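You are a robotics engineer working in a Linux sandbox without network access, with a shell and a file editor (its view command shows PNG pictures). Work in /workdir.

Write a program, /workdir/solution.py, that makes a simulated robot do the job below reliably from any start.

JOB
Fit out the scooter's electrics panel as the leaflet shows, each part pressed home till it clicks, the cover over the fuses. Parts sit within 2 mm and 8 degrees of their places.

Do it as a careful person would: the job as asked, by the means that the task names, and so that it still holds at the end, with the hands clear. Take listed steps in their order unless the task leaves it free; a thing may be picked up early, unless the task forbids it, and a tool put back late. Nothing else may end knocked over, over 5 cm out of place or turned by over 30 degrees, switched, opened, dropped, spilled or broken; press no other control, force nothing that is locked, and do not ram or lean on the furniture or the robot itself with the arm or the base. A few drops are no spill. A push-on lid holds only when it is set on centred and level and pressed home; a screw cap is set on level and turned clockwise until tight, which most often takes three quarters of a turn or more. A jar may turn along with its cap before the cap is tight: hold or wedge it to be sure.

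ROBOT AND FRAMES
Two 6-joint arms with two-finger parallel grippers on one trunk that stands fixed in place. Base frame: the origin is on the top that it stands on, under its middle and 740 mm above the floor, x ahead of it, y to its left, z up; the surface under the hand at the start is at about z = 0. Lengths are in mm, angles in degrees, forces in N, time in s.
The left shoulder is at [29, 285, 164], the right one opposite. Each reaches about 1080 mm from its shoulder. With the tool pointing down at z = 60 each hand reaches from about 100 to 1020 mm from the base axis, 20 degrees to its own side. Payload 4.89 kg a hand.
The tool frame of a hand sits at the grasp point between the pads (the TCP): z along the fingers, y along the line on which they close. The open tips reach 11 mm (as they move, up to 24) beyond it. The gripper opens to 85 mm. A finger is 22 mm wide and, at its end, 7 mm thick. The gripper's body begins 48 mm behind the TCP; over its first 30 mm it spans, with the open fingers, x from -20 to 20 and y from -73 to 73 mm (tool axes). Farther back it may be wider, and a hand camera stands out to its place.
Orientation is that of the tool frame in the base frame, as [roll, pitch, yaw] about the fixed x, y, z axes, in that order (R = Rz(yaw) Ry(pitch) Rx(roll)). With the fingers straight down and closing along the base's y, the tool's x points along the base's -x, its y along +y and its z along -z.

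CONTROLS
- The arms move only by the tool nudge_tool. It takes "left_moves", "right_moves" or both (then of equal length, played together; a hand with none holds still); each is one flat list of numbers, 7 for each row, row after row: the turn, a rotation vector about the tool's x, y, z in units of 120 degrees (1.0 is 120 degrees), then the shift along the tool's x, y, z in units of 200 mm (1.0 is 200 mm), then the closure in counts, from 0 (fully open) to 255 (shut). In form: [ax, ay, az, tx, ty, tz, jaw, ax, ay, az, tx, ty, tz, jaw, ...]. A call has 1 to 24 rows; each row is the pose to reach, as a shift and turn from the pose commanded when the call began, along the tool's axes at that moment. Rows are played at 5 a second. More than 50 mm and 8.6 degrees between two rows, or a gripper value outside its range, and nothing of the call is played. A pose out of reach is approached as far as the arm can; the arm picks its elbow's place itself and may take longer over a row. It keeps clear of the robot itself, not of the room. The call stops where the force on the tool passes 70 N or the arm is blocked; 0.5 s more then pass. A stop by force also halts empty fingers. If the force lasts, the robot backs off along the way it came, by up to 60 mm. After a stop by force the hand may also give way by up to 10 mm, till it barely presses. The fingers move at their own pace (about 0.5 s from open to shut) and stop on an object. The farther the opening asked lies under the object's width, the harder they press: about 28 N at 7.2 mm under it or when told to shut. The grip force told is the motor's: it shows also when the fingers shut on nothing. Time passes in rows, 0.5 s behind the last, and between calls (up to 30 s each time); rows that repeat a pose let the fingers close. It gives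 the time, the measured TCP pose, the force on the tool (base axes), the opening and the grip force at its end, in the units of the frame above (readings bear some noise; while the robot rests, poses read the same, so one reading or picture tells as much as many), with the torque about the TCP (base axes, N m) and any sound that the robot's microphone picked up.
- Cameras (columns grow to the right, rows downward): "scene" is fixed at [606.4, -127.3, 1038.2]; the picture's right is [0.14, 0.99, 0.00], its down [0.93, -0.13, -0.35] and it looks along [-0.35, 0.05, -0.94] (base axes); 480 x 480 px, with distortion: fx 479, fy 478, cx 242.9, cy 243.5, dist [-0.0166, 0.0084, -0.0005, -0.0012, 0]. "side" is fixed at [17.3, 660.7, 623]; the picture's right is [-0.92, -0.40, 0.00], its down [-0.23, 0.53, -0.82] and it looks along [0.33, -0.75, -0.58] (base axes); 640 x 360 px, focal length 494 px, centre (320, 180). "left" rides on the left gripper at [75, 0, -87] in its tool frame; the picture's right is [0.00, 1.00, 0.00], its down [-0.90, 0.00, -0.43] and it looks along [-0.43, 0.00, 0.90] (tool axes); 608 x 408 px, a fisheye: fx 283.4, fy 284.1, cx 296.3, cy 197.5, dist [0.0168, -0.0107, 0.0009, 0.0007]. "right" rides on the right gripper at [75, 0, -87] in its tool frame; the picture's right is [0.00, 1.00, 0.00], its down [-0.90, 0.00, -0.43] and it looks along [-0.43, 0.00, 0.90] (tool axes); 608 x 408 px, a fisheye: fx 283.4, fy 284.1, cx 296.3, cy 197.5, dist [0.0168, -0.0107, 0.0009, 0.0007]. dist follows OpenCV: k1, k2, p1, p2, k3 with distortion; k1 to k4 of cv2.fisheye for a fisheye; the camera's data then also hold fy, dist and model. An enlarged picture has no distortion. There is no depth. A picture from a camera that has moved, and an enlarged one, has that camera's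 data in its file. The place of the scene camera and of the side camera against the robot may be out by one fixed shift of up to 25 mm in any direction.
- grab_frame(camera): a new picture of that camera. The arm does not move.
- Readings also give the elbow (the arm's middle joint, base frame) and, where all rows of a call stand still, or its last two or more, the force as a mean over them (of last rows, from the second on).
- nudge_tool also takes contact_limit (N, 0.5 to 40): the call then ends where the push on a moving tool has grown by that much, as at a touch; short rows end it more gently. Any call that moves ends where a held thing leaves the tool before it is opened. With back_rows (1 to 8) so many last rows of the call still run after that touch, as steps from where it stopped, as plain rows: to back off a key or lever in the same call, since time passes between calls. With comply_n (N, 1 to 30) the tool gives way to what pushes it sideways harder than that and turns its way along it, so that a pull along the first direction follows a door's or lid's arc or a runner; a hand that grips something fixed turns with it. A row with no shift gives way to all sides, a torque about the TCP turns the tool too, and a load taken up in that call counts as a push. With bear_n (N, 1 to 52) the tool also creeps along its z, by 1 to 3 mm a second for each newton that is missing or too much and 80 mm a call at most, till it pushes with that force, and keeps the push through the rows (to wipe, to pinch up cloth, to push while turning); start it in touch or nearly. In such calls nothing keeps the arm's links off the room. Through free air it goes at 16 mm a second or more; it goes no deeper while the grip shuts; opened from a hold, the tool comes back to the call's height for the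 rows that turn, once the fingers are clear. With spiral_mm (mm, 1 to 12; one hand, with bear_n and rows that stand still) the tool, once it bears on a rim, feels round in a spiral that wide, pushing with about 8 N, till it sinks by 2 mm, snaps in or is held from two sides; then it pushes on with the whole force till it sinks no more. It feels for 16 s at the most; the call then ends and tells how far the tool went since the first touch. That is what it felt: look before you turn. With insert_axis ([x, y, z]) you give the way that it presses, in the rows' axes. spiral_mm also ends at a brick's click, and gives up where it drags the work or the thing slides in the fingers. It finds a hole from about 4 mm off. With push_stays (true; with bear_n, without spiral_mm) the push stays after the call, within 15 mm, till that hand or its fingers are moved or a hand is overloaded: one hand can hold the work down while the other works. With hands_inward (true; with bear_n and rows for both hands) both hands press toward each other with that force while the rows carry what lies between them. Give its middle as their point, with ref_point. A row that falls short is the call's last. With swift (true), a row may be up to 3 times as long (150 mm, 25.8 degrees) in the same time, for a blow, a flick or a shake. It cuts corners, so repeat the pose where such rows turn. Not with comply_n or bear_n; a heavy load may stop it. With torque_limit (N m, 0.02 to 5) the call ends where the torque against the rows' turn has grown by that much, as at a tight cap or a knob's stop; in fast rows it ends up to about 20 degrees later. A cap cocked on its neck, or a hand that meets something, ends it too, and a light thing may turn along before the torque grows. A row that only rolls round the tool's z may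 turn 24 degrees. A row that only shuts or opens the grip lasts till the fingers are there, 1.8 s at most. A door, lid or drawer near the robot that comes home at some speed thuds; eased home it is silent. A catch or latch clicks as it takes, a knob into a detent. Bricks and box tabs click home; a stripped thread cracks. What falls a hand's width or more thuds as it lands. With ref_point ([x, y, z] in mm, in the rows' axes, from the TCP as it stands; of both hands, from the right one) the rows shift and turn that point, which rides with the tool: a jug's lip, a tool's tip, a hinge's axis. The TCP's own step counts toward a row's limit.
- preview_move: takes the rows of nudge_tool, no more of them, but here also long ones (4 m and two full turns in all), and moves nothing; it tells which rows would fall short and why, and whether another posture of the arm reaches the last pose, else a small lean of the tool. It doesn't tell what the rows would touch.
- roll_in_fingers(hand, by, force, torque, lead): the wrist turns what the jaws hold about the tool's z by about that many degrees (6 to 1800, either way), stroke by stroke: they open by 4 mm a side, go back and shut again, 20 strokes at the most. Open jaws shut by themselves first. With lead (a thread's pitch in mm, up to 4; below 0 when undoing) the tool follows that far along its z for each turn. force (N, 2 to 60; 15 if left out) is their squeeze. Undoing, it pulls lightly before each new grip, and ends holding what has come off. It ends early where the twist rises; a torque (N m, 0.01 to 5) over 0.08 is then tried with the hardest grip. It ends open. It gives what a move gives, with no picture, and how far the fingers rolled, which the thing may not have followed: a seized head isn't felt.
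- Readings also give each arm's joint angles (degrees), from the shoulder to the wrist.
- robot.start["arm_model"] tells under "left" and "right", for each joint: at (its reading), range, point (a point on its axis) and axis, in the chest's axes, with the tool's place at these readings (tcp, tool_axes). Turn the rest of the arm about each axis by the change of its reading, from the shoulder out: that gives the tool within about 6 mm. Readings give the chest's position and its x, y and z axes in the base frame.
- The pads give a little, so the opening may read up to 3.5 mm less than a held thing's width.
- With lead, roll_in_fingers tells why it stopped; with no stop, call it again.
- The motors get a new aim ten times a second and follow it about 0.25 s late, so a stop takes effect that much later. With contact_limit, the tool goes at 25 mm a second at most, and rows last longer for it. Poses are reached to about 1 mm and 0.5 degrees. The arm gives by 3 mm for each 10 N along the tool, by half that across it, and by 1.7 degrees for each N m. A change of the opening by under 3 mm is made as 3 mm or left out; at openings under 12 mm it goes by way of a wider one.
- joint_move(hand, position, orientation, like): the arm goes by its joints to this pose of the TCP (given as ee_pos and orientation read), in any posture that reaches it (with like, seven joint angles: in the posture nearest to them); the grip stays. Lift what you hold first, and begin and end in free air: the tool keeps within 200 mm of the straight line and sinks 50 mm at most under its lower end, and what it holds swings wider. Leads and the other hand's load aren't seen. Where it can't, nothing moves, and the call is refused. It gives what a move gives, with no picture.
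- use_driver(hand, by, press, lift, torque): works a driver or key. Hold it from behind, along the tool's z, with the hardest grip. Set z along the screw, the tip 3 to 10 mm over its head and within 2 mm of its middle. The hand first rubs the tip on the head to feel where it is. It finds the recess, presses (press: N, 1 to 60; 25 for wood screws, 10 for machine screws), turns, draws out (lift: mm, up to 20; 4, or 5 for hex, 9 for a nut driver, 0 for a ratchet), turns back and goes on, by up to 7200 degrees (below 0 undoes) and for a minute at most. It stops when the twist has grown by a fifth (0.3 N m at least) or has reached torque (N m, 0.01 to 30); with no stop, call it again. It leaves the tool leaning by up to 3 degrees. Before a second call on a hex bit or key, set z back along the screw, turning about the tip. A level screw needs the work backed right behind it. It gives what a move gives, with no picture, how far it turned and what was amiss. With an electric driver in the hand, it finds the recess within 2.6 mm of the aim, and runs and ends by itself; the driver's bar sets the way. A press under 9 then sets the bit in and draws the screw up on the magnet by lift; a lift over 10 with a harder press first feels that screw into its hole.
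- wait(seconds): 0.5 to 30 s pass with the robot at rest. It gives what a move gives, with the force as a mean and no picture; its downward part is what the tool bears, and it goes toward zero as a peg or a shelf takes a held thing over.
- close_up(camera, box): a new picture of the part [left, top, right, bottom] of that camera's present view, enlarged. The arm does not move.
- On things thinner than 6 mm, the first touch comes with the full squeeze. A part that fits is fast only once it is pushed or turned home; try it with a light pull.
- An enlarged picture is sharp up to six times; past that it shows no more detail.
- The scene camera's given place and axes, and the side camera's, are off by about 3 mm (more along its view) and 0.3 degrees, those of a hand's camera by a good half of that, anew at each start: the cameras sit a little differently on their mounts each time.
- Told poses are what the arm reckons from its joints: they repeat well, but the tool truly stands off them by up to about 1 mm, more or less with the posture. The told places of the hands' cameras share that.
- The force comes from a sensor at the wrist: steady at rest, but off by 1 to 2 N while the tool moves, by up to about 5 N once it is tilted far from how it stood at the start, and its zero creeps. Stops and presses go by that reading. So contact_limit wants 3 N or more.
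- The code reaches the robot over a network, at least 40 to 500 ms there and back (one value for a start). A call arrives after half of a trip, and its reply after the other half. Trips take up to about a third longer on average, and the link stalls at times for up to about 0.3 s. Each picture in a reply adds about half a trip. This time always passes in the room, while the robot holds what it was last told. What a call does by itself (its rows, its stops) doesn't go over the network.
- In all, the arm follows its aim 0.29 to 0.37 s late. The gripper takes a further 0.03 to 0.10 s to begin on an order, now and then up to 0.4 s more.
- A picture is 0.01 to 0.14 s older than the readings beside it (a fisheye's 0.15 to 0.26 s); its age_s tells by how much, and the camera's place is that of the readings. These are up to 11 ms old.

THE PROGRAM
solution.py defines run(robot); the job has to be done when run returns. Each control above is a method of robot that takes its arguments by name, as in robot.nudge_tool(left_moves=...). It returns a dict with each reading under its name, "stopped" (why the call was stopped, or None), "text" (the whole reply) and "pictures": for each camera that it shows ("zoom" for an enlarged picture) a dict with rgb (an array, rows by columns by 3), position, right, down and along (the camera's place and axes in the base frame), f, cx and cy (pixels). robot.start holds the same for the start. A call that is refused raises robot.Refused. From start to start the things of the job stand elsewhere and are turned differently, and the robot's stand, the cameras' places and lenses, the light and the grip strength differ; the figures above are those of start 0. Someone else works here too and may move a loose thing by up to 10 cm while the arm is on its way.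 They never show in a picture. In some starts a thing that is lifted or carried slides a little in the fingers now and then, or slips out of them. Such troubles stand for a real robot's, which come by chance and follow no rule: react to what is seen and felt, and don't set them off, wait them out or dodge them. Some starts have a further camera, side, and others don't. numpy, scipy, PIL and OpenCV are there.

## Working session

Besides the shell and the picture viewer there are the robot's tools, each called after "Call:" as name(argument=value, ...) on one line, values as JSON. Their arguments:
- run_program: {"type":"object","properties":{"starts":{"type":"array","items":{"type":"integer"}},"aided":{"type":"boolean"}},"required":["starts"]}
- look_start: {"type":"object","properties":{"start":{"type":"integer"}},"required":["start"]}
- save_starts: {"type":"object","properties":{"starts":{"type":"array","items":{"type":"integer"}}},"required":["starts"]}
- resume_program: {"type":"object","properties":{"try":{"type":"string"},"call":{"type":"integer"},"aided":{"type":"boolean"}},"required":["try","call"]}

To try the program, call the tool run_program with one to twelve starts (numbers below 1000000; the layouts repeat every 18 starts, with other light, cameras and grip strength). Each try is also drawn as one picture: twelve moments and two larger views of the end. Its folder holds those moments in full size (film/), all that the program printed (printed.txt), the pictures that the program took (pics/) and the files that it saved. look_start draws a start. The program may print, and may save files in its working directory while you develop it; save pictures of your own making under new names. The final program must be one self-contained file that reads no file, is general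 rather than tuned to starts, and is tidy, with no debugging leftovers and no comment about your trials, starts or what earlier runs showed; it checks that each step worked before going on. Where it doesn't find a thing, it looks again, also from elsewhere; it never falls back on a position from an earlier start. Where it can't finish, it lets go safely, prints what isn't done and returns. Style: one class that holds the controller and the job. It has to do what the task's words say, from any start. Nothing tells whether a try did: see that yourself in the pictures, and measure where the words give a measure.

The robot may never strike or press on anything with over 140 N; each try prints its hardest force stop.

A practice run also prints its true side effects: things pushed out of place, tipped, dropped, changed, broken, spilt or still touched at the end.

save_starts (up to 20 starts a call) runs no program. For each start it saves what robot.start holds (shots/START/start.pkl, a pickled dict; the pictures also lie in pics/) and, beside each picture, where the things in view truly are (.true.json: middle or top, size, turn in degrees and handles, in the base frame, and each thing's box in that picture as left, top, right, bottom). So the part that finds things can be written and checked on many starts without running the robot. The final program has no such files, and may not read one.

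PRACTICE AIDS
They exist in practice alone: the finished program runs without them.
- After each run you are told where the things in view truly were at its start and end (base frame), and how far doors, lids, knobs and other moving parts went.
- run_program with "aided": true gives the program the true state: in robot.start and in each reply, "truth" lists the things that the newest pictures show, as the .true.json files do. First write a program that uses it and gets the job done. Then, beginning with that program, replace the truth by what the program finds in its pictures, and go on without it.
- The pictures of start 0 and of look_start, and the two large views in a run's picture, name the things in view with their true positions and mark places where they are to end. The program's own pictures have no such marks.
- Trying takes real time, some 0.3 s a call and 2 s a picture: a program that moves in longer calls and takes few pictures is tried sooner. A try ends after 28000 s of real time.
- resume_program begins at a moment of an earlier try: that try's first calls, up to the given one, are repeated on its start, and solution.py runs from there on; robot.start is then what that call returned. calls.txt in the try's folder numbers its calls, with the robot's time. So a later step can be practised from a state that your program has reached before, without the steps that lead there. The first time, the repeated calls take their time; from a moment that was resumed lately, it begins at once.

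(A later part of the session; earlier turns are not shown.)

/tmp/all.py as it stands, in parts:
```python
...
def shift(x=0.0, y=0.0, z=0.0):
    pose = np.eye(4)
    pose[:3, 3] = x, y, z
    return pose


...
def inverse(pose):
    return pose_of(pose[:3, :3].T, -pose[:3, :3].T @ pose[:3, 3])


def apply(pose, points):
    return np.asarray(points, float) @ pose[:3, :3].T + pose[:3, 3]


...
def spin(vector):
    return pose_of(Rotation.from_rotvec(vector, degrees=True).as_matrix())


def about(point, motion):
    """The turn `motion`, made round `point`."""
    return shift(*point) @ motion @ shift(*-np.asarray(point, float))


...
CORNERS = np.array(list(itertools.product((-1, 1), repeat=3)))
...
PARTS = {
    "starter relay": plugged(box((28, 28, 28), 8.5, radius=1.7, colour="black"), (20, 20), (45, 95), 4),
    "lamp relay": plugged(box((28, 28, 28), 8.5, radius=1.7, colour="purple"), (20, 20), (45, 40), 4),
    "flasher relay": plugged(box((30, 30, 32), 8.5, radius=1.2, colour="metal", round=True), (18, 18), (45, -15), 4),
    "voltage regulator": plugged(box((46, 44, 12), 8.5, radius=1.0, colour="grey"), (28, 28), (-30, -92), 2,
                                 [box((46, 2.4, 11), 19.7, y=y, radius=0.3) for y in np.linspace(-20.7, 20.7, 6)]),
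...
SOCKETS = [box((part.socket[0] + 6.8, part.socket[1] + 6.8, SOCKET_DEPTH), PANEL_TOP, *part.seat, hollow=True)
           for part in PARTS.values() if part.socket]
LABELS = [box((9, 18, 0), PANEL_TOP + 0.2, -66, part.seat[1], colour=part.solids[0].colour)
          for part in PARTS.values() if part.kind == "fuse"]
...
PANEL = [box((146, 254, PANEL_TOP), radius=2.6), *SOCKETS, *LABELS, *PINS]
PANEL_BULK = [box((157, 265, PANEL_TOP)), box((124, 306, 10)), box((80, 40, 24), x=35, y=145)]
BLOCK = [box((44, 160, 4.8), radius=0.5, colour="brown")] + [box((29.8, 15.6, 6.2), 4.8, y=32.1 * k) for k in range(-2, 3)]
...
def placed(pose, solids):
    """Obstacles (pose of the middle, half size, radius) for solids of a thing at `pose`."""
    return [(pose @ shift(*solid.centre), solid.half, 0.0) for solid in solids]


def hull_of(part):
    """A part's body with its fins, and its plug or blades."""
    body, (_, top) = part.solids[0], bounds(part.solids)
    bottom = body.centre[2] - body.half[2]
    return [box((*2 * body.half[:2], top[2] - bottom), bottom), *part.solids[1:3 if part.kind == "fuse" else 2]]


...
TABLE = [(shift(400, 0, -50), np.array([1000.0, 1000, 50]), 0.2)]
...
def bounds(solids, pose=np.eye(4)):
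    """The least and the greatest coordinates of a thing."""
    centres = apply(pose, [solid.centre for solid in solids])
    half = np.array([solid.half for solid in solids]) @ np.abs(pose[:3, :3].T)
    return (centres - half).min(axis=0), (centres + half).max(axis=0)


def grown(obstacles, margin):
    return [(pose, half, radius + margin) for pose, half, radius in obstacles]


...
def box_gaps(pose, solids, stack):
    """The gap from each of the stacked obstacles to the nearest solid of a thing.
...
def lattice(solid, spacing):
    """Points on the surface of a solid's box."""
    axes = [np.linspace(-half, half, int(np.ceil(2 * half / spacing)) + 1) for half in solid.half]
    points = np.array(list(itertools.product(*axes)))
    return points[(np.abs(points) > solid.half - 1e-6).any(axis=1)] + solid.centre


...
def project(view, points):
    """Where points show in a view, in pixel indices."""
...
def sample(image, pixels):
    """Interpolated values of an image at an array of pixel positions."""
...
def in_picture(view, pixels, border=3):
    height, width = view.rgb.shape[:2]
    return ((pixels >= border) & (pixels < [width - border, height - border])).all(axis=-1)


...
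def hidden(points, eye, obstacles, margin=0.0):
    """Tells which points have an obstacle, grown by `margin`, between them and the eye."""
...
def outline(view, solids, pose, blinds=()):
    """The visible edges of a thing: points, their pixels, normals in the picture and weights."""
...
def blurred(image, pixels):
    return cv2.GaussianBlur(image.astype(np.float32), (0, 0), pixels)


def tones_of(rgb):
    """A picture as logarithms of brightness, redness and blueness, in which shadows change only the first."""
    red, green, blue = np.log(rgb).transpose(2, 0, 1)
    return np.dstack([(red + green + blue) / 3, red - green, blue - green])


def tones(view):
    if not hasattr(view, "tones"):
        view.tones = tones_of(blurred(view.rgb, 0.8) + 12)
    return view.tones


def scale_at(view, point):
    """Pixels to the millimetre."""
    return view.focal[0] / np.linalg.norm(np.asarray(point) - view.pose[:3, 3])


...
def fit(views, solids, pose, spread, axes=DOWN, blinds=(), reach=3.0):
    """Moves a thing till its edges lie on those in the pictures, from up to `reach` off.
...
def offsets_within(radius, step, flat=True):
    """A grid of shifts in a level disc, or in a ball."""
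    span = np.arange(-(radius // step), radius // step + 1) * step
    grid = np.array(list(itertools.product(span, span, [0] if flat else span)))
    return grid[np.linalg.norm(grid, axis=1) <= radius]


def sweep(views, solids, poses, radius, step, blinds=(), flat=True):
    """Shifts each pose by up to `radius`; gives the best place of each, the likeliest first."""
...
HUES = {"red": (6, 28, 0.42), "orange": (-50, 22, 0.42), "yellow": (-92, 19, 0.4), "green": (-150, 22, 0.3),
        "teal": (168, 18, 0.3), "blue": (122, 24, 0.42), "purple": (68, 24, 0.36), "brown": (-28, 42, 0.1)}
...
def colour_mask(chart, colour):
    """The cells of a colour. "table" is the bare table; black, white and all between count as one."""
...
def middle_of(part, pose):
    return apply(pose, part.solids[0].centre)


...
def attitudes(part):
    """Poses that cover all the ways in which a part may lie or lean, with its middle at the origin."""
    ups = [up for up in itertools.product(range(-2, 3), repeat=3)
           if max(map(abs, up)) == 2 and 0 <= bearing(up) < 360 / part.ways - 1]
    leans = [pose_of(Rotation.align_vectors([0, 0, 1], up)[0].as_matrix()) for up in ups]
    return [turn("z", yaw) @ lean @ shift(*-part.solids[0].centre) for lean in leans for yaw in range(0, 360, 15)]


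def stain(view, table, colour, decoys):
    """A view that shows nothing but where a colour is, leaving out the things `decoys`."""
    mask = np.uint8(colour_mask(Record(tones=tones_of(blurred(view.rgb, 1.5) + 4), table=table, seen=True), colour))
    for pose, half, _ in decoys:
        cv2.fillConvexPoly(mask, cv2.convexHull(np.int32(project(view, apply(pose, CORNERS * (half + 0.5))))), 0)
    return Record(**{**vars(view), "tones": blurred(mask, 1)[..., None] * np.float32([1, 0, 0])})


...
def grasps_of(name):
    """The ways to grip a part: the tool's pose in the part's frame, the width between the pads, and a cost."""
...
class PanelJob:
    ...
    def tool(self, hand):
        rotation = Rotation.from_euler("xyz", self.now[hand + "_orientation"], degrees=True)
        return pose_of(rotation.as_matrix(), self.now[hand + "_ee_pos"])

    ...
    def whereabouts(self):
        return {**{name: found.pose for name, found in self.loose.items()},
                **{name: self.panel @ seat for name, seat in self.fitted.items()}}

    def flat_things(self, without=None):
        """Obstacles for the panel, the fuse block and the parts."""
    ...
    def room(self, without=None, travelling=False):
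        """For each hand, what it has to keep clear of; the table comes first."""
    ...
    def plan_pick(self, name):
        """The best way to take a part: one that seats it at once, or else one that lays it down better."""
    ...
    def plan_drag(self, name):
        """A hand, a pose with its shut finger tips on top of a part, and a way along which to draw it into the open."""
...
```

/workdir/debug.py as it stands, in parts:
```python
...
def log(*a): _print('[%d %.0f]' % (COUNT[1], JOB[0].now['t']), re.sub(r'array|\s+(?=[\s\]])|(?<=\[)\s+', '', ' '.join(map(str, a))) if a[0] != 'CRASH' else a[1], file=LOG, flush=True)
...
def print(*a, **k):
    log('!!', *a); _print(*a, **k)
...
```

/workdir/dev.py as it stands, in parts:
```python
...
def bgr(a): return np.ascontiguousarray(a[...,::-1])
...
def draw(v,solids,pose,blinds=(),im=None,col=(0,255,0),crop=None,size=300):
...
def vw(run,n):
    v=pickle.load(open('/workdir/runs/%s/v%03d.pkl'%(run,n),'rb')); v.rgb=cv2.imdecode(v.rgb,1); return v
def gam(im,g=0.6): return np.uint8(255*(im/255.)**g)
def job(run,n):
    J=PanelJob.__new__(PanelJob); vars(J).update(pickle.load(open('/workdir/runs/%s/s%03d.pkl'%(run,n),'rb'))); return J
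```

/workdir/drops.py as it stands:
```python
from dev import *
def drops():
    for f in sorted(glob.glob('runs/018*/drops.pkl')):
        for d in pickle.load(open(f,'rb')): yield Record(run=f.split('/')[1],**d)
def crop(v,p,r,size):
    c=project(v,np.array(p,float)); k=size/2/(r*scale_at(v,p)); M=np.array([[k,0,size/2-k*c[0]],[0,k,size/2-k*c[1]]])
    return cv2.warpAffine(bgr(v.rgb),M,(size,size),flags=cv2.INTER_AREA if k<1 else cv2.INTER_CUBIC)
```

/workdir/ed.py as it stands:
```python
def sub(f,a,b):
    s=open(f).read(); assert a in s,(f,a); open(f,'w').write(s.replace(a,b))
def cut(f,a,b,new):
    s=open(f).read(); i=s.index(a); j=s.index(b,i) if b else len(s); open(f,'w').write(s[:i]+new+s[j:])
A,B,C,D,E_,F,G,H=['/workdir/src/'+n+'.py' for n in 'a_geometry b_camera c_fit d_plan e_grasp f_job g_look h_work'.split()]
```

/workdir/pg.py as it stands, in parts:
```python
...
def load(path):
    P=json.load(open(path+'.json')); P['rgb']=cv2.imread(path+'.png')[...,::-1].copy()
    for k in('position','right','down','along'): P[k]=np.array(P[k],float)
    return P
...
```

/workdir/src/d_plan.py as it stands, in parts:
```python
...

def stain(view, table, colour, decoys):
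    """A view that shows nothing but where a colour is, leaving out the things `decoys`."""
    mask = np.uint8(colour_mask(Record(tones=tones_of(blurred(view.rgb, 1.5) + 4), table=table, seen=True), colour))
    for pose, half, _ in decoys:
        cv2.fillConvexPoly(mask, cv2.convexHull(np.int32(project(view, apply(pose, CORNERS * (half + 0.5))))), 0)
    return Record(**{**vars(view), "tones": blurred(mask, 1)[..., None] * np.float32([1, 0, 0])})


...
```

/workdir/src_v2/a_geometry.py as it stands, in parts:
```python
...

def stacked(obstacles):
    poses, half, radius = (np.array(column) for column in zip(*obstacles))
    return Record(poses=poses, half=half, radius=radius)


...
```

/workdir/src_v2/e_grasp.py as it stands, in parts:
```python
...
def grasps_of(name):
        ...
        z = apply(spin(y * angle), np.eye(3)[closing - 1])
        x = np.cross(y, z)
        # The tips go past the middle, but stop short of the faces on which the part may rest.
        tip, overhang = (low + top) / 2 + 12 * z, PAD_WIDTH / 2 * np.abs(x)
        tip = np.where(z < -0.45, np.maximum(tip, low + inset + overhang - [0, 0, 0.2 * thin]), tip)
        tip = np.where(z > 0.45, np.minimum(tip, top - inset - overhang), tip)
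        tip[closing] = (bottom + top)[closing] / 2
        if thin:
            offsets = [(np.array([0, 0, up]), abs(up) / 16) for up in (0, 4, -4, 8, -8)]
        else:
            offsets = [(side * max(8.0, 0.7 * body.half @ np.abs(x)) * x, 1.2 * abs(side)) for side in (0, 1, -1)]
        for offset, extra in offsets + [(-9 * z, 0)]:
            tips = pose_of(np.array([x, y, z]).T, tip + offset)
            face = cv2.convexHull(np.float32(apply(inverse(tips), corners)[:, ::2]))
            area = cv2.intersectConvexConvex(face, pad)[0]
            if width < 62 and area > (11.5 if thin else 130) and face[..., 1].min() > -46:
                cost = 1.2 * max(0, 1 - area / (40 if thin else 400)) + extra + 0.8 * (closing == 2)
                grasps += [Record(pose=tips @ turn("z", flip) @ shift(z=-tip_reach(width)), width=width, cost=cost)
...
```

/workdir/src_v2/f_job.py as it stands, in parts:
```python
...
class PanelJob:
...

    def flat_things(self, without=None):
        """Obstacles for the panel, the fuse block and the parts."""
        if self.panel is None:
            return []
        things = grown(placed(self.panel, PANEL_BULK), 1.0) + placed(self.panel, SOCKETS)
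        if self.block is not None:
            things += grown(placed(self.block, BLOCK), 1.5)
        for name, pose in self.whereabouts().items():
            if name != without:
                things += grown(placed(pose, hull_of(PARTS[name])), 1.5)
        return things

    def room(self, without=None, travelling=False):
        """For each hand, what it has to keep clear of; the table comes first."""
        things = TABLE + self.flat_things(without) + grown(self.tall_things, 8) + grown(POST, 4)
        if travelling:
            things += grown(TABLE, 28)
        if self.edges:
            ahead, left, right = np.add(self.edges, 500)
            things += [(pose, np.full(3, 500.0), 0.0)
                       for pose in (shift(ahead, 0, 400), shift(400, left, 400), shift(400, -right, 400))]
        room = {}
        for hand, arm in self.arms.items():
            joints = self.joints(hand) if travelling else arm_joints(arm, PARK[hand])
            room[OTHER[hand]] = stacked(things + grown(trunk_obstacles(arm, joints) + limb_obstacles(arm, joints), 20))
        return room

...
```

```bash
cd /workdir; export OMP_NUM_THREADS=1; cat > e30.py <<'EOF'
from ed import *
cut(D,'def stain(view',None,'''def stain(view, table, colour):
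    """A view that shows nothing but where a colour is."""
    mask = colour_mask(Record(tones=tones_of(blurred(view.rgb, 1.5) + 4), table=table, seen=True), colour)
    return Record(**{**vars(view), "tones": blurred(mask, 1)[..., None] * np.float32([1, 0, 0])})


def silhouette(view, obstacles):
    """A picture that is 1 where boxes show in a view and 0 elsewhere."""
    mask = np.zeros(view.rgb.shape[:2], np.uint8)
    for pose, half, _ in obstacles:
        cv2.fillConvexPoly(mask, cv2.convexHull(np.int32(project(view, apply(pose, CORNERS * (half + 0.5))))), 1)
    return mask


def coverage(stains, body, pose):
    """Up to 1: how well the colour fills what is to be seen of a body, and how little of it is left over."""
    points, filled, inside, total = apply(pose, lattice(Record(half=body.half - 1, centre=body.centre), 2)), [], 0, 1e-9
    for view in stains:
        filled += [*sample(view.tones, project(view, points))[~hidden(points, view.pose[:3, 3], view.blinds, 1.5), 0]]
        inside, total = inside + (view.spare * silhouette(view, placed(pose, [body]))).sum(), total + view.spare.sum()
    return np.sum(filled) / (len(filled) + 1) * inside / total


def settled(part, pose, supports):
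    """Lets a part sink or rise onto what bears it. One that is nearly level is taken as level."""
    up = pose[:3, np.abs(pose[2, :3]).argmax()]
    if abs(up[2]) > 0.99:
        pose = about(middle_of(part, pose), spin(np.degrees(np.cross(up * np.sign(up[2]), [0, 0, 1])))) @ pose
    heights = np.arange(-5, 5, 0.25)
    free = [box_gaps(shift(z=height) @ pose, part.solids, supports).min() > -0.2 for height in heights]
    return (shift(z=heights[np.argmax(free)]) @ pose, abs(heights[np.argmax(free)])) if any(free) else (pose, 5.0)


def pinpoint(views, part, point, decoys, supports):
    """The pose of a part that lies in any way near a point, from views that are taken from several sides.

    The things `decoys` have the part's colour too.
    """
    body, found = part.solids[0], []
    stains = [stain(view, view.table, body.colour) for view in views if body.colour in HUES]
    if stains:
        spots, votes = point + offsets_within(36, 2, flat=False), 0
        for view in stains:
            view.spare = view.tones[..., 0] * (1 - silhouette(view, decoys))
            votes += sample(blurred(view.spare, 0.7 * body.half.mean() * scale_at(view, point)), project(view, spots))
        point = spots[votes.argmax()]
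    poses, radius = [shift(*point) @ attitude for attitude in attitudes(part)], 0.6 * body.half.max() + 8 * (not stains)
    for pose in sweep(stains or views, [body] if stains else part.solids, poses, radius, radius / 3.5, flat=False)[:24]:
        for solids, pictures in [([body], stains)] * bool(stains) + [(part.solids, views)]:
            result = fit(pictures, solids, pose, [4, 4, 4, 12, 12, 12], reach=2 + body.half.max() / 10)
            pose = result.pose
        result.pose, fall = settled(part, pose, supports)
        result.edges = result.score
        result.score = (result.score + coverage(stains, body, pose)) / 2 if stains else result.score
        result.score -= 0.04 * max(fall - 1.5, 0)
        found.append(result)
    return max(found, key=lambda result: result.score)
''')
sub(A,'''def stacked(obstacles):''','''def widened(obstacles, margin):
    """Upright obstacles with a margin at their sides alone, since a part may have to be taken off their tops."""
    return [(pose, half + [margin, margin, 0], radius + 0.2) for pose, half, radius in obstacles]


def stacked(obstacles):''')
EOF
python e30.py; cat > t22.py <<'EOF'
from drops import *
k=int(sys.argv[1]); sel=[int(a) for a in sys.argv[2].split(',')]
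def supports(J,name):
    S=TABLE+widened(placed(J.panel,PANEL_BULK[1:]+PANEL[:1]+SOCKETS)+placed(J.block,BLOCK),-1.5)
    for n,p in J.whereabouts().items():
        if n!=name: S+=widened(placed(p,hull_of(PARTS[n])),-1.5) if n in J.fitted else placed(p,hull_of(PARTS[n]))
    return stacked(S)
if __name__=='__main__':
  for i,d in enumerate(drops()):
    if i%2!=k: continue
    J=job(d.run,d.state); part=PARTS[d.name]; c=np.array(d.truth['centre']); t0=time.process_time()
    V=[vw(d.run,d.views[j]) for j in sel]; others=[t for t in J.flat_things(d.name) if np.linalg.norm(t[0][:2,3]-c[:2])<150+np.linalg.norm(t[1])]
    for v in V: v.blinds+=grown(others,-3); v.table=J.table_tones[v.hand]
    col=part.solids[0].colour
    r=pinpoint(V,part,c+np.random.default_rng(i).normal(0,6,3),placed(J.panel,[l for l in LABELS if l.colour==col]),supports(J,d.name))
    lo,hi=bounds(part.solids,r.pose); mid=apply(r.pose,[0,0,9.75])
    print(i,d.name[:3],apply(inverse(J.panel),c).round(),'score %.2f edges %.2f share %.2f'%(r.score,r.edges,r.share),'err',(mid-c).round(1),'tilt %.0f/%s'%(np.degrees(np.arccos(r.pose[2,2])),d.truth['tilt']),'low %.1f/%s'%(lo[2],d.truth['foot_top_z'][0]),'%.0fs'%(time.process_time()-t0),flush=True)
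    pickle.dump(r,open('/tmp/pin%d.pkl'%i,'wb'))
    cv2.imwrite('/tmp/pin%02d.png'%i,np.hstack([draw(v,part.solids,r.pose,crop=22,size=130) for v in V]))
EOF
(python t22.py 0 0,1,2 > /tmp/o0 & python t22.py 1 0,1,2 > /tmp/o1; wait); cat /tmp/o0 /tmp/o1 | sort -n
```

```text
0 blu [-51. -55.  27.] score 0.93 edges 0.87 share 0.89 err [ 0.2 -0.5  0.4] tilt 90/90 low 24.8/24.0 4s
1 red [ -27. -144.   13.] score 0.77 edges 0.61 share 0.87 err [ 0.3  1.2 -0.2] tilt 90/90 low 10.2/10.0 3s
2 ora [-46. 103.  36.] score 0.73 edges 0.62 share 1.00 err [ 1.1 -0.1 -0.6] tilt 90/90 low 32.8/33.0 4s
3 yel [-57.  30.  27.] score 0.75 edges 0.55 share 0.88 err [-0.3 -1.3  0.3] tilt 90/90 low 24.7/24.0 3s
4 blu [  -5. -258.    3.] score 0.86 edges 0.73 share 1.00 err [-0.3 -0.1 -0.3] tilt 90/90 low 0.1/0.0 3s
5 red [-35.  35.  34.] score 0.59 edges 0.50 share 0.88 err [ 0.1 -0.3  0.5] tilt 180/180 low 24.7/24.0 4s
6 ora [-183.  -63.    3.] score 0.85 edges 0.71 share 1.00 err [ 0.2  0.4 -0.4] tilt 90/90 low 0.0/0.0 3s
7 blu [24. 63. 27.] score 0.80 edges 0.65 share 0.82 err [-0.1  0.1  0.2] tilt 90/90 low 24.6/24.0 3s
8 red [ 13. 101.  27.] score 0.78 edges 0.69 share 0.79 err [-0.3 -0.8  0.3] tilt 90/90 low 24.7/24.0 3s
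9 ora [19. 68. 31.] score 0.75 edges 0.59 share 1.00 err [-0.3 -0.3  0.4] tilt 116/116 low 24.7/24.0 4s
10 blu [-60.  42.  27.] score 0.77 edges 0.66 share 1.00 err [-0.1  0.8  0.3] tilt 90/90 low 24.7/24.0 4s
11 red [18. 46. 27.] score 0.88 edges 0.76 share 0.70 err [-0.1 -0.3  0.4] tilt 90/90 low 24.8/24.0 4s
12 ora [-104. -137.   10.] score 0.75 edges 0.63 share 1.00 err [ 0.9 -1.3 -0.4] tilt 90/90 low 0.1/0.0 3s
13 yel [18. 10. 27.] score 0.84 edges 0.69 share 0.99 err [0.3 0.2 0.2] tilt 90/90 low 24.6/24.0 4s
14 blu [-5. 20. 27.] score 0.89 edges 0.80 share 1.00 err [-0.1 -0.6  0.3] tilt 90/90 low 24.7/24.0 4s
15 red [177. -52.   3.] score 0.86 edges 0.72 share 1.00 err [ 0.2  0.2 -0.2] tilt 90/90 low 0.2/0.0 3s
16 ora [38. 15. 28.] score 0.71 edges 0.76 share 0.75 err [ 0.5 -0.3  0.9] tilt 89/90 low 24.8/24.0 3s
17 gre [ -68. -285.   15.] score 0.91 edges 0.85 share 0.98 err [-0.3  0.3 -0.1] tilt 89/90 low 5.0/5.0 3s
18 yel [-60.   3.  27.] score 0.85 edges 0.77 share 1.00 err [0.3 0.1 0.3] tilt 90/90 low 24.7/24.0 3s
19 blu [-276.  138.    3.] score 0.88 edges 0.76 share 1.00 err [-0.8 -0.  -0.2] tilt 90/90 low 0.2/0.0 3s
20 red [-43.  14.  34.] score 0.86 edges 0.80 share 0.97 err [-0.   0.1  0.6] tilt 180/180 low 24.8/24.0 3s
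21 ora [22.  5. 27.] score 0.82 edges 0.69 share 0.91 err [0.7 0.2 0.4] tilt 90/90 low 24.8/24.0 3s
22 blu [ 73. 100.   3.] score 0.48 edges 0.87 share 0.14 err [-1.5  1.   3.7] tilt 99/90 low 0.1/0.0 3s
23 red [  10. -135.   19.] score 0.85 edges 0.71 share 0.86 err [ 0.5 -0.8 -0.1] tilt 81/80 low 10.1/9.0 3s
24 ora [-38. -13.  31.] score 0.66 edges 0.61 share 0.72 err [0.8 0.6 1.6] tilt 55/51 low 26.3/22.0 3s
25 blu [-12.  42.  27.] score 0.81 edges 0.64 share 0.97 err [ 1.  -0.1  0.2] tilt 90/90 low 24.6/24.0 3s
26 red [ -63. -316.   11.] score 0.87 edges 0.74 share 0.99 err [ 0.3 -0.1  0.1] tilt 88/87 low 4.9/5.0 3s
27 ora [20. 42. 27.] score 0.91 edges 0.83 share 0.69 err [0.9 0.7 0.4] tilt 90/90 low 24.8/24.0 3s
```

```bash
cd /workdir; export OMP_NUM_THREADS=1; cat > e31.py <<'EOF'
from ed import *
cut(F,'    def flat_things(','    def room(','''    def flat_things(self, without=None, margin=1.2):
        """Obstacles for the panel, the fuse block and the parts."""
        if self.panel is None:
            return []
        things = widened(placed(self.panel, PANEL_BULK), margin) + widened(placed(self.panel, SOCKETS), min(margin, 0))
        if self.block is not None:
            things += widened(placed(self.block, BLOCK), margin)
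        for name, pose in self.whereabouts().items():
            if name != without:
                hull = placed(pose, hull_of(PARTS[name]))
                things += widened(hull, margin) if name in self.fitted else grown(hull, max(margin, 0))
        return things

''')
sub(E_,'''            offsets = [(np.array([0, 0, up]), abs(up) / 16) for up in (0, 4, -4, 8, -8)]
''','''            offsets = [(np.array([0, 0, up]) - back * z, abs(up) / 16 + back / 3)
                       for up in (0, 4, -4, 8, -8) for back in (0, 1.2, 3.5)]
''')
EOF
python e31.py; cat > t24.py <<'EOF'
from drops import *
k=int(sys.argv[1])
print(len(grasps_of('red fuse')))
for i,d in enumerate(drops()):
    if i%2!=k: continue
    J=job(d.run,d.state); r=pickle.load(open('/tmp/pin%d.pkl'%i,'rb')); J.loose[d.name]=r; t0=time.process_time()
    p=J.plan_pick(d.name); t1=time.process_time()
    if p: print(i,d.name[:3],apply(inverse(J.panel),r.pose[:3,3]).round(),p.hand,p.direct,'w',p.grasp.width,'tilt %.0f'%np.degrees(np.arccos(-p.tool[2,2])),'slack',p.slack,'gcost %.1f cost %.1f total %.1f'%(p.grasp.cost,p.cost,p.total),'%.0fs'%(t1-t0),flush=True)
    else:
        q=J.plan_drag(d.name); print(i,d.name[:3],apply(inverse(J.panel),r.pose[:3,3]).round(),'NO PICK',q and (q[0],q[2]),'%.0fs'%(time.process_time()-t1),flush=True)
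EOF
(python t24.py 0 > /tmp/o0 & python t24.py 1 > /tmp/o1; wait); cat /tmp/o0 /tmp/o1 | sort -n
```

```text
0 blu [-41. -55.  27.] NO PICK ('left', array([-90.,   0.,   0.])) 4s
1 red [ -34. -149.   13.] NO PICK None 5s
2 ora [-45. 113.  35.] left True w 19.1 tilt 45 slack 13 gcost 1.0 cost 2.1 total 2.7 1s
3 yel [-52.  37.  27.] NO PICK ('left', array([-77.94,  45.  ,   0.  ])) 5s
4 blu [ -14. -260.    3.] right True w 19.1 tilt 60 slack 13 gcost 0.8 cost 1.6 total 2.6 0s
5 red [-35.  35.  44.] right False w 5.2 tilt 0 slack 13 gcost 0.0 cost 0.7 total 22.6 7s
6 ora [-174.  -66.    3.] right False w 19.1 tilt 0 slack 13 gcost 0.0 cost 0.0 total 3.8 5s
7 blu [34. 61. 27.] left False w 19.1 tilt 0 slack 13 gcost 0.5 cost 2.4 total 7.5 4s
8 red [  5. 106.  27.] left False w 19.1 tilt 0 slack 13 gcost 1.2 cost 2.5 total 7.5 3s
9 ora [28. 68. 36.] left False w 19.1 tilt 11 slack 13 gcost 0.2 cost 0.4 total 4.7 4s
10 blu [-50.  42.  27.] left True w 19.1 tilt 60 slack 13 gcost 0.8 cost 2.3 total 3.3 1s
11 red [28. 45. 27.] left False w 19.1 tilt 0 slack 13 gcost 0.6 cost 0.9 total 6.1 5s
12 ora [-100. -147.   10.] right True w 5.2 tilt 30 slack 13 gcost 0.2 cost 0.5 total 1.6 1s
13 yel [27.  5. 27.] NO PICK ('left', array([-25. , -43.3,   0. ])) 1s
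14 blu [-13.  13.  27.] left False w 19.1 tilt 15 slack 13 gcost 1.2 cost 1.9 total 7.2 4s
15 red [174. -61.   3.] NO PICK ('left', array([-45.  ,  77.94,   0.  ])) 5s
16 ora [37. 24. 29.] NO PICK None 1s
17 gre [ -61. -278.   15.] right False w 5.2 tilt 23 slack 7 gcost 0.0 cost 1.5 total 10.3 5s
18 yel [-50.   1.  27.] left True w 19.1 tilt 60 slack 13 gcost 0.8 cost 2.2 total 3.3 1s
19 blu [-269.  144.    3.] left False w 19.1 tilt 15 slack 13 gcost 0.2 cost 0.3 total 5.2 4s
20 red [-43.  14.  44.] left False w 5.2 tilt 30 slack 13 gcost 1.3 cost 1.7 total 10.3 7s
21 ora [29. -2. 27.] NO PICK ('left', array([-25. ,  43.3,   0. ])) 1s
22 blu [63. 96.  8.] NO PICK None 3s
23 red [   1. -138.   17.] NO PICK ('left', array([ 45.  , -77.94,   0.  ])) 16s
24 ora [-37.  -5.  27.] NO PICK ('left', array([-90.,   0.,   0.])) 4s
25 blu [-18.  35.  27.] left False w 19.1 tilt 15 slack 13 gcost 1.6 cost 2.6 total 7.6 4s
26 red [ -53. -317.   11.] NO PICK ('left', array([90.,  0.,  0.])) 2s
27 ora [31. 44. 27.] left True w 19.1 tilt 60 slack 13 gcost 1.4 cost 4.4 total 4.6 0s
1056
1056
```

```bash
cd /workdir; export OMP_NUM_THREADS=1; cat > t25.py <<'EOF'
from drops import *
sel=[0,1,3,13,15,16,21,22,23,24,26,20]; ims=[]
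for i,d in enumerate(drops()):
    if i in sel:
        v=vw(d.run,d.views[0]); im=gam(crop(v,d.truth['centre'],44,300),0.7); cv2.putText(im,str(i),(4,20),0,0.7,(0,255,255),2); ims.append(im)
cv2.imwrite('/tmp/m.png',np.vstack([np.hstack(ims[k:k+4]) for k in (0,4,8)]))
EOF
python t25.py
```

```text
(no output)
```

View /tmp/m.png

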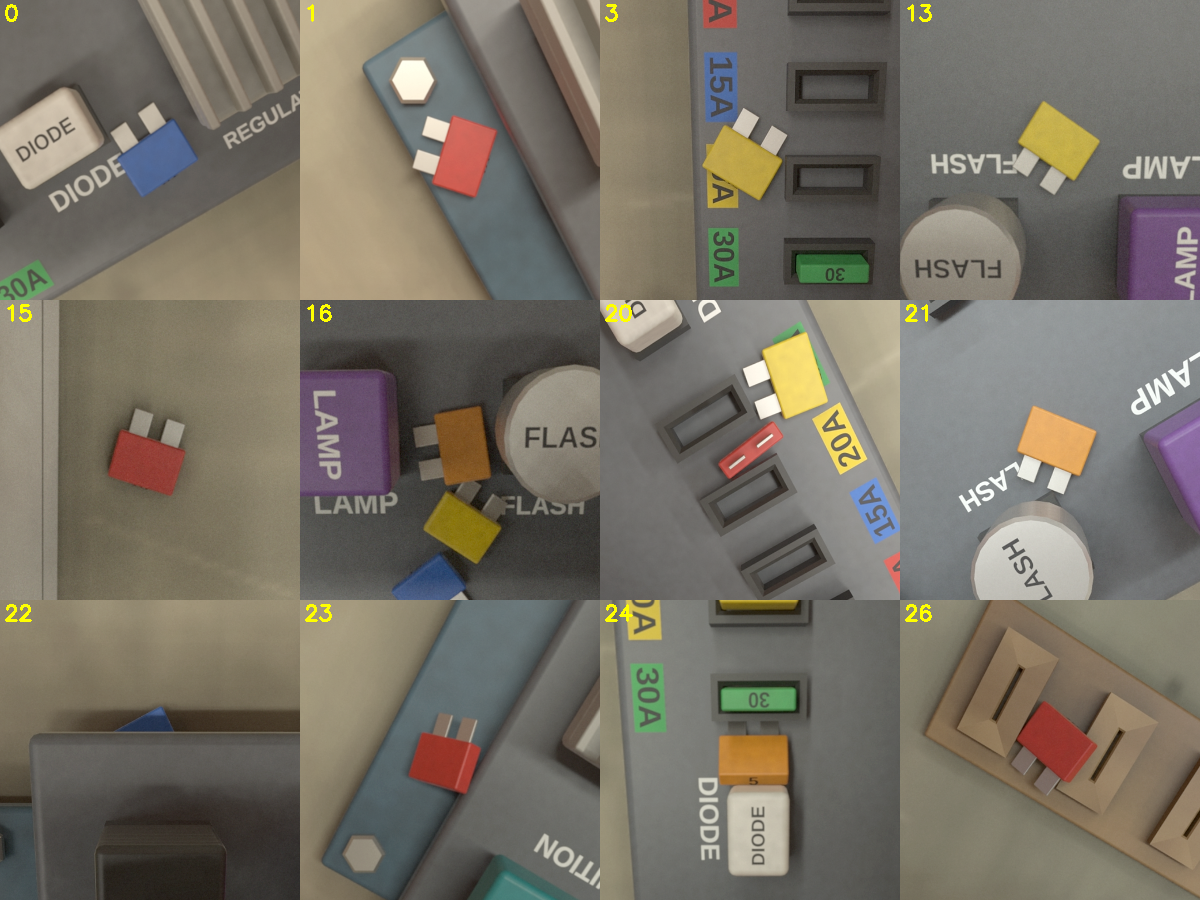

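```bash
cd /workdir; grep -l DRAG runs/*/log.txt; grep -h -A12 DRAG runs/*/log.txt | cut -c1-160 | head -60; python - <<'EOF'
import json,glob
f=glob.glob('shots/0/pics/*scene.true.json')[0]
for t in json.load(open(f)) if isinstance(json.load(open(f)),list) else json.load(open(f))['things']:
    if 'panel' in t['name'] or 'block' in t['name'] or 'plate' in t['name']: print(t)
EOF
```

```text
runs/015_start107/log.txt
runs/016_start111/log.txt
runs/017_start116/log.txt
runs/017_start122/log.txt
[196 305] DRAG green fuse [192.74 -366.14 2.6]
[197 310]  [185.4 -354.4 76.8] F [-1.1 0.6 0.5] op 0.0
[198 313]  [187. -354.8 39.4] F [-0.6 0.3 0.5] op 0.0
[199 315]  reply stopped in row 10 (left hand): the force on the tool changed by as much as was asked; the commanded pose now lies on the row's line, as far alo
[199 315]  [187. -354.8 31.3] F [-2. 0.8 2.3] op 0.0
[200 319]  [212. -312. 31.2] F [-2.1 -0.8 5.7] op 0.0
[201 320]  [211.7 -311.2 74.4] F [-1.2 0.8 1.4] op 0.0
[201 320] FIND green fuse
[206 331] identify True [212. -311.] 10 [('green fuse', 0.98)] (([217.5, -322.8, 2.6]), 0.0, 1.0)
[206 331] PLAN green fuse ('right', 'direct', 'tilt', 60, 'camera', 'top', 'w', 19.1, 'slack', 13, 2.4) 0.1s
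[208 336] track [217.76 -323.54 2.6] moved [0.74 0.04] score 0.97 edges 0.94 up [-0. 1. 0.]
[214 344] shut 18.7 30.7 F [-2.6 -1.5 0.3]
[216 345] hold [0.43 0.03 0.32] [-0. -0.27 0.] score 0.80 share 0.70 tilt 60 camera top
--
[387 638] DRAG blue fuse [99.68 -8.9 2.6]
[388 647]  [311. -299.5 470.] F [1.4 0.3 0.3] op 32.0
[389 651]  [100.3 -16.5 74.8] F [-1.1 -2.8 -0.8] op 0.0
[390 654]  [101.2 -17. 36.9] F [-1.3 -2.8 -0.2] op 0.0
[391 656]  reply stopped in row 10 (left hand): the force on the tool changed by as much as was asked; the commanded pose now lies on the row's line, as far alo
[391 656]  [101.3 -17.1 29.2] F [-1.8 -3.5 0.5] op 0.0
[392 660]  [100.8 73.2 27.9] F [-1.1 -3.5 -0.4] op 0.0
[393 661]  [101.4 73. 72.7] F [-1.2 -2.9 -1.5] op 0.0
[393 661] FIND blue fuse
[396 664] identify True [90. 50.] 11 [('blue fuse', 0.97)] (([99.5, 58.3, 2.6]), 0.0, 1.0)
[396 664] PLAN blue fuse ('left', 'relay', 'tilt', 15, 'camera', 'top', 'w', 19.1, 'slack', 13, 5.6) 3.1s
[398 670] track [99.07 59.73 2.6] moved [1.51 0.22] score 0.97 edges 0.94 up [0. 1. 0.]
[402 677] shut 18.8 34.2 F [-1.1 -1. 0.5]
--
[198 458] DRAG blue fuse [201.78 -236.32 2.6]
[199 467]  [200.3 -222.7 77.4] F [0.5 -0.9 0.6] op 0.0
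[200 469]  [201. -223.1 39.1] F [-0.1 -1.3 0.6] op 0.0
[201 472]  reply stopped in row 10 (left hand): the force on the tool changed by as much as was asked; the commanded pose now lies on the row's line, as far alo
[201 472]  [201.5 -224.1 31.3] F [0. -0.5 1.] op 0.0
[202 476]  [156.2 -146.1 28.9] F [0.3 -1.6 -0.2] op 0.0
[203 477]  [156.7 -146.1 73.8] F [0.2 -0.8 -0.5] op 0.0
[203 477] FIND blue fuse
[208 488] identify True [185. -199.] 10 [('blue fuse', 0.92)] (([185.2, -211.7, 2.6]), 0.0, 1.0)
[209 488] identify True [264. -430.] 11 [('red fuse', 0.77)] (([261.2, -424.4, 19.5]), -1.0, 1.0)
[209 488] PLAN blue fuse ('right', 'direct', 'tilt', 60, 'camera', 'top', 'w', 19.1, 'slack', 7, 3.6) 0.2s
[211 493] track [183.58 -212.39 2.6] moved [1.77 0.15] score 0.95 edges 0.91 up [-0. 1. 0.]
[217 502] shut 18.9 28.0 F [0.3 -3.9 2.6]
--
[211 503] DRAG yellow fuse [473.88 -167.87 2.6]
[212 510]  [310.1 -300.4 470.1] F [-0.1 0.4 0.1] op 15.5
[213 515]  [465.7 -179.2 74.5] F [0.4 1.4 1.2] op 0.0
[214 518]  [467. -178.7 37.6] F [0.4 0. 1.6] op 0.0
[215 521]  reply stopped in row 10 (left hand): the force on the tool changed by as much as was asked; the commanded pose now lies on the row's line, as far alo
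[215 521]  [466.2 -178.3 28.8] F [0. 1.5 2.1] op 0.0
[216 524]  [511.1 -100.9 25.9] F [0.4 0.1 1.5] op 0.0
[217 525]  [511.5 -100.9 71.3] F [0.5 1. 0.7] op 0.0
[217 525] FIND yellow fuse
[221 534] identify True [486. -151.] 10 [('yellow fuse', 0.95)] (([492.6, -140.1, 2.6]), -0.0, 1.0)
[221 534] PLAN yellow fuse ('right', 'direct', 'tilt', 60, 'camera', 'top', 'w', 19.1, 'slack', 13, 2.6) 0.3s
[224 542] track [491.73 -139.94 2.6] moved [0.88 0.38] score 0.94 edges 0.88 up [0. 1. 0.]
[230 551] shut 18.8 29.6 F [0.4 1.5 2.1]
{'name': 'fuse block', 'centre': [290.0, -340.0, 6.0], 'size': [160.0, 44.0, 11.0], 'yaw': -90.0, 'tilt': 0, 'foot_top_z': [0.0, 11.0], 'box': [91, 271, 164, 301]}
```

```bash
cd /workdir; export OMP_NUM_THREADS=1; cat > t25.py <<'EOF'
from drops import *
ims=[]
for i,d in enumerate(drops()):
    if i in (1,22,12):
        for j in (1,2,3,4):
            v=vw(d.run,d.views[j]); J=job(d.run,d.state); im=bgr(v.rgb).copy()
            for s,c in ((PANEL[:1],(0,255,0)),(PANEL_BULK,(0,0,255))):
                for p in outline(v,s,J.panel).pixels: cv2.circle(im,tuple(np.int32(p)),2,c,-1)
            v.rgb=im[...,::-1]
            im=gam(crop(v,d.truth['centre'],44,280),0.7); cv2.putText(im,str(i),(4,20),0,0.7,(0,255,255),2); ims.append(im)
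cv2.imwrite('/tmp/m.png',np.vstack([np.hstack(ims[k:k+4]) for k in (0,4,8)]))
EOF
python t25.py
```

```text
(no output)
```

View /tmp/m.png

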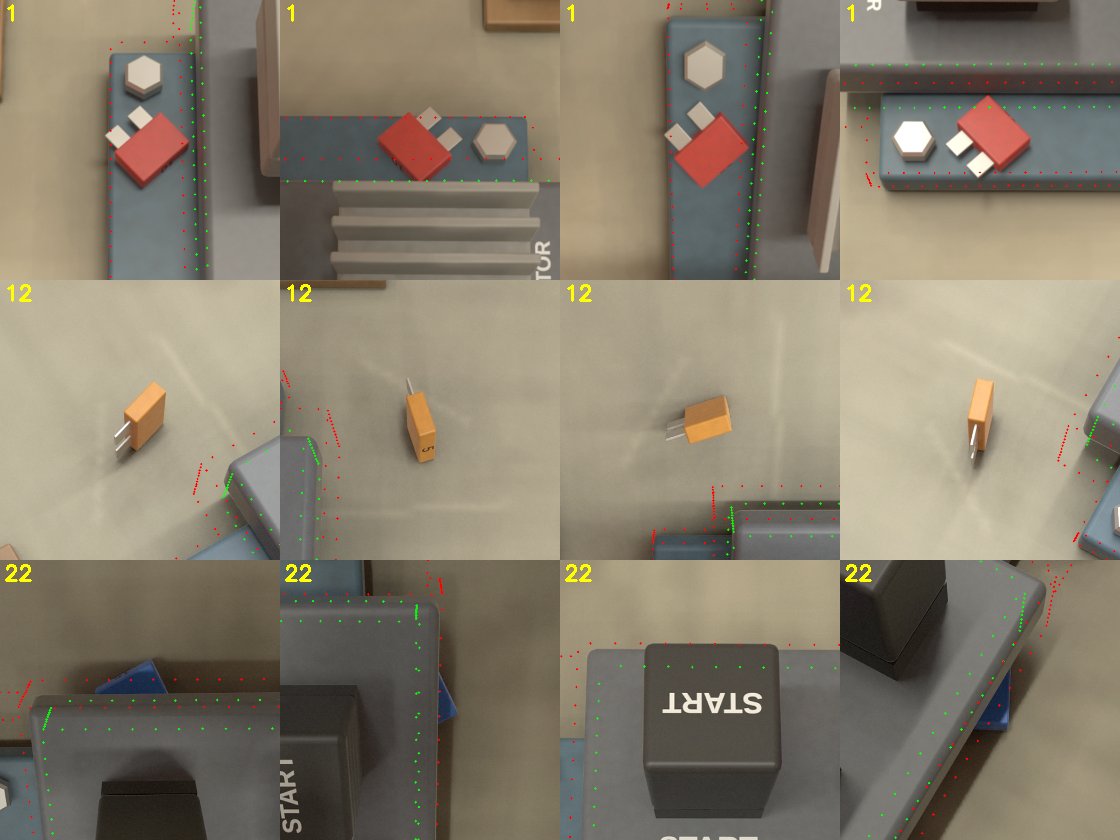

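```bash
cd /workdir; export OMP_NUM_THREADS=1; cat > t26.py <<'EOF'
from drops import *
D=list(drops()); ims=[]
for i in (13,3):
    d=D[i]; J=job(d.run,d.state); v=vw(d.run,d.wide); k=2.6
    for z in (24.0,10.2):
        X,Y=np.meshgrid(np.arange(-100,100,1/k),np.arange(175,-175,-1/k))
        im=gam(sample(bgr(v.rgb),project(v,apply(J.panel,np.stack([X,Y,0*X+z],-1)))),0.7)
        def P(x,y): return (int((x+100)*k),int((175-y)*k))
        for s,c in ((PANEL[0],(0,255,0)),*[(b,(0,0,255)) for b in PANEL_BULK]):
            cv2.rectangle(im,P(*(s.centre-s.half)[:2]),P(*(s.centre+s.half)[:2]),c,1)
        cv2.circle(im,P(*apply(inverse(J.panel),v.pose[:3,3])[:2]),4,(255,255,0),-1)
        ims.append(im)
cv2.imwrite('/tmp/m.png',np.hstack([ims[0],ims[1],ims[2]]))
EOF
python t26.py
```

```text
(no output)
```

View /tmp/m.png

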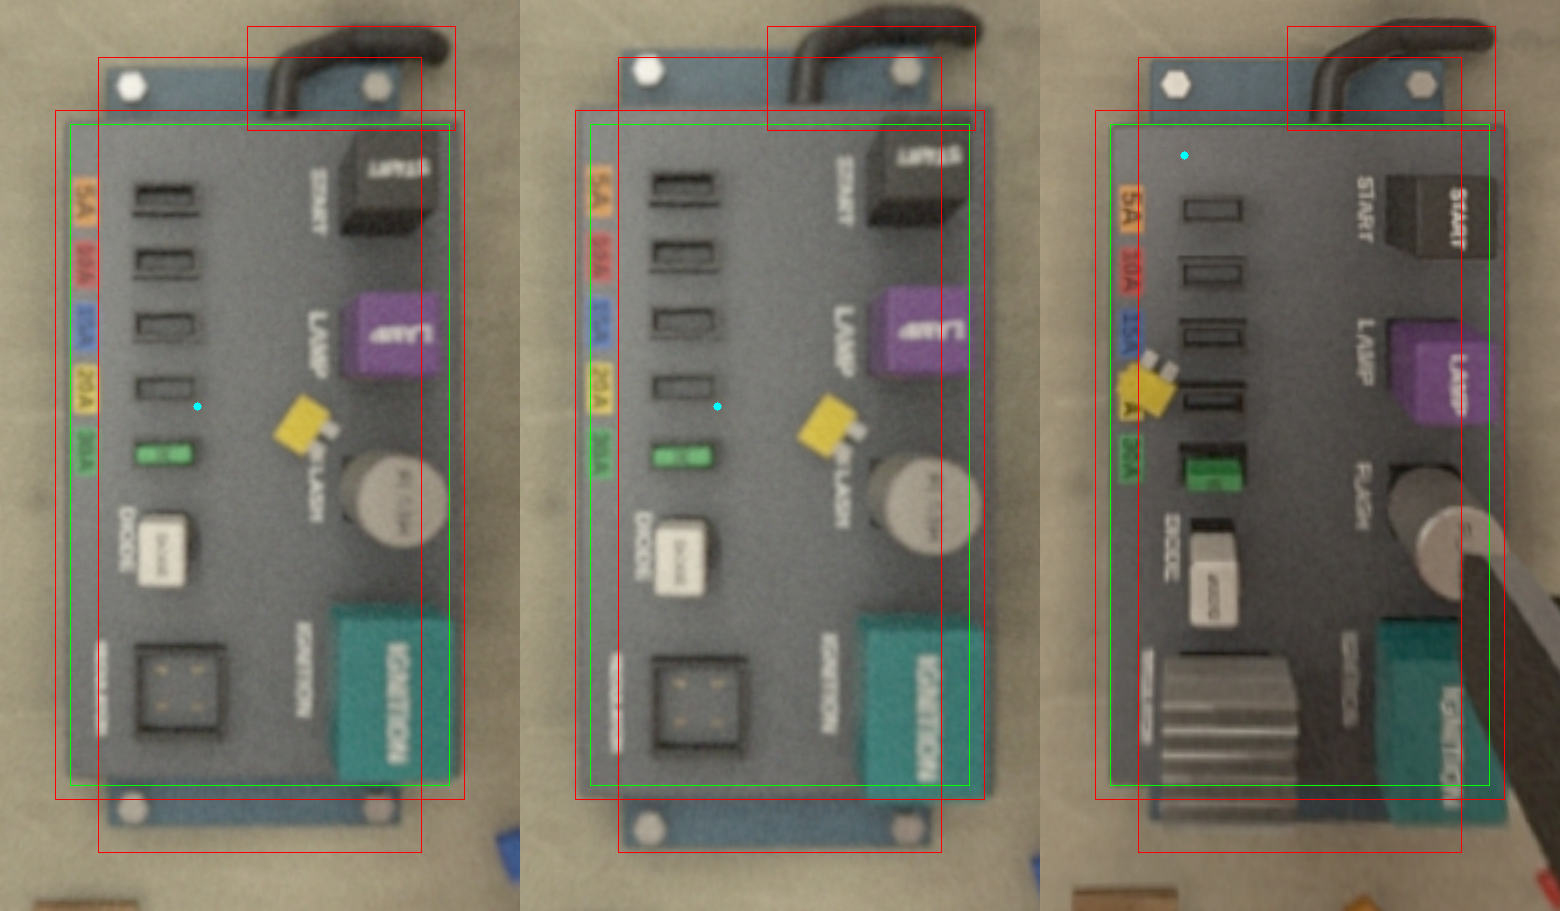

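```bash
cd /workdir; export OMP_NUM_THREADS=1; cat > t27.py <<'EOF'
from drops import *
import collections,re
R=collections.defaultdict(list)
sides={'+x':(0,1,76,23.3,(-110,110)),'-x':(0,-1,74,23.3,(-110,110)),'+y':(1,1,128,23.3,(-55,-5)),'-y':(1,-1,126,23.3,(-55,55)),
 'plate+y':(1,1,152,9.8,(-40,0)),'plate-y':(1,-1,150,9.8,(-40,40)),'plate+x':(0,1,60,9.8,(-146,-132)),'plate-x':(0,-1,60,9.8,(-146,-132))}
for d in drops():
    J=job(d.run,d.state)
    for n in d.views+[d.wide]:
        v=vw(d.run,n); eye=apply(inverse(J.panel),v.pose[:3,3])
        for k,(ax,sg,at,z,(a,b)) in sides.items():
            if sg*eye[ax]>at+5: continue
            s=np.arange(at-7,at+7,0.2); t=np.linspace(a,b,40); S,T=np.meshgrid(s*sg,t)
            P=apply(J.panel,np.stack(([S,T] if ax==0 else [T,S])+[0*S+z],-1)); px=project(v,P)
            ok=in_picture(v,px).all(axis=1)&~hidden(P[:,35],v.pose[:3,3],v.blinds+[o for m,se in J.fitted.items() for o in placed(J.panel@se,hull_of(PARTS[m]))],5)
            if ok.sum()<6: continue
            pr=np.median(sample(tones(v),px)[ok],axis=0); g=np.linalg.norm(np.diff(pr,axis=0)*[0.3,1.5,1.5],axis=1)
            R[k].append(s[g.argmax()]+0.1)
for k,v in R.items(): print(k,len(v),np.percentile(v,(10,30,50,70,90)).round(1))
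EOF
python t27.py
```

```text
-x 58 [71.3 73.7 74.5 74.9 75.5]
+y 34 [126.8 127.7 128.3 128.7 129.8]
plate+y 30 [152.9 153.7 154.3 155.  155.7]
plate-y 27 [150.7 151.3 152.3 153.3 154. ]
plate-x 15 [58.2 58.7 59.5 60.1 60.5]
+x 20 [76.9 77.7 78.1 78.5 79.1]
-y 18 [124.7 125.5 126.3 127.1 129. ]
plate+x 8 [58.  59.3 59.6 60.1 60.4]
```

```bash
cd /workdir; export OMP_NUM_THREADS=1; cat > t27.py <<'EOF'
from drops import *
import collections,re
R=collections.defaultdict(list); off=[]
sides={'+x':(0,1,76,23.3,(-110,110)),'-x':(0,-1,74,23.3,(-110,110)),'+y':(1,1,128,23.3,(-55,-5)),'-y':(1,-1,126,23.3,(-55,55))}
for dd in sorted(glob.glob('runs/01[568]*')):
    run=dd[5:]; S=sorted(int(f[-7:-4]) for f in glob.glob(dd+'/s???.pkl'))
    for l in open(dd+'/log.txt'):
        m=re.match(r'\[(\d+) \d+\] panel off',l)
        if not m: continue
        n=int(m.group(1)); J=job(run,max(s for s in S if s<n)); v=vw(run,n)
        if not J.hold: continue
        bl=placed(v.tool@J.hold.pose,PARTS[J.hold.name].solids)+[o for m,se in J.fitted.items() for o in placed(J.panel@se,hull_of(PARTS[m]))]
        f=max((fit([v],PANEL[1:],shift(x,y)@J.panel,[3,3,0.3,0,0,0.3],blinds=bl) for x,y in ((0,0),(-2,-2),(2,2),(2,-2),(-2,2))),key=lambda f:f.score)
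        g=fit([v],PANEL,f.pose,[3,3,0.7,0,0,0.6],blinds=bl)
        if f.score<0.45: continue
        c=[*PARTS[J.hold.name].seat,30]
        off.append([*(apply(inverse(J.panel)@f.pose,c)-c)[:2],*(apply(inverse(f.pose)@g.pose,c)-c)])
        eye=apply(inverse(f.pose),v.pose[:3,3])
        for k,(ax,sg,at,z,(a,b)) in sides.items():
            if sg*eye[ax]>at+5: continue
            s=np.arange(at-7,at+7,0.2); t=np.linspace(a,b,40); A,T=np.meshgrid(s*sg,t)
            P=apply(f.pose,np.stack(([A,T] if ax==0 else [T,A])+[0*A+z],-1)); px=project(v,P)
            ok=in_picture(v,px).all(axis=1)&~hidden(P[:,35],v.pose[:3,3],v.blinds+bl,5)
            if ok.sum()<6: continue
            pr=np.median(sample(tones(v),px)[ok],axis=0); gr=np.linalg.norm(np.diff(pr,axis=0)*[0.3,1.5,1.5],axis=1)
            R[k].append(s[gr.argmax()]+0.1)
for k,v in R.items(): print(k,len(v),np.percentile(v,(10,30,50,70,90)).round(1))
print(len(off)); print(np.percentile(off,(10,30,50,70,90),axis=0))
EOF
python t27.py
```

```text
+x 136 [72.7 78.9 79.1 79.5 79.7]
-x 172 [71.5 73.9 74.1 74.3 74.5]
-y 16 [122.5 125.8 127.5 128.  128.6]
+y 37 [121.8 123.6 126.9 127.5 128.5]
280
[[-0.99 -0.84 -0.1  -0.14 -0.39]
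 [-0.18  0.01 -0.01 -0.07 -0.17]
 [ 0.54  0.94 -0.   -0.01 -0.07]
 [ 0.96  2.25  0.01  0.03  0.01]
 [ 1.59  2.86  0.11  0.16  0.15]]
```

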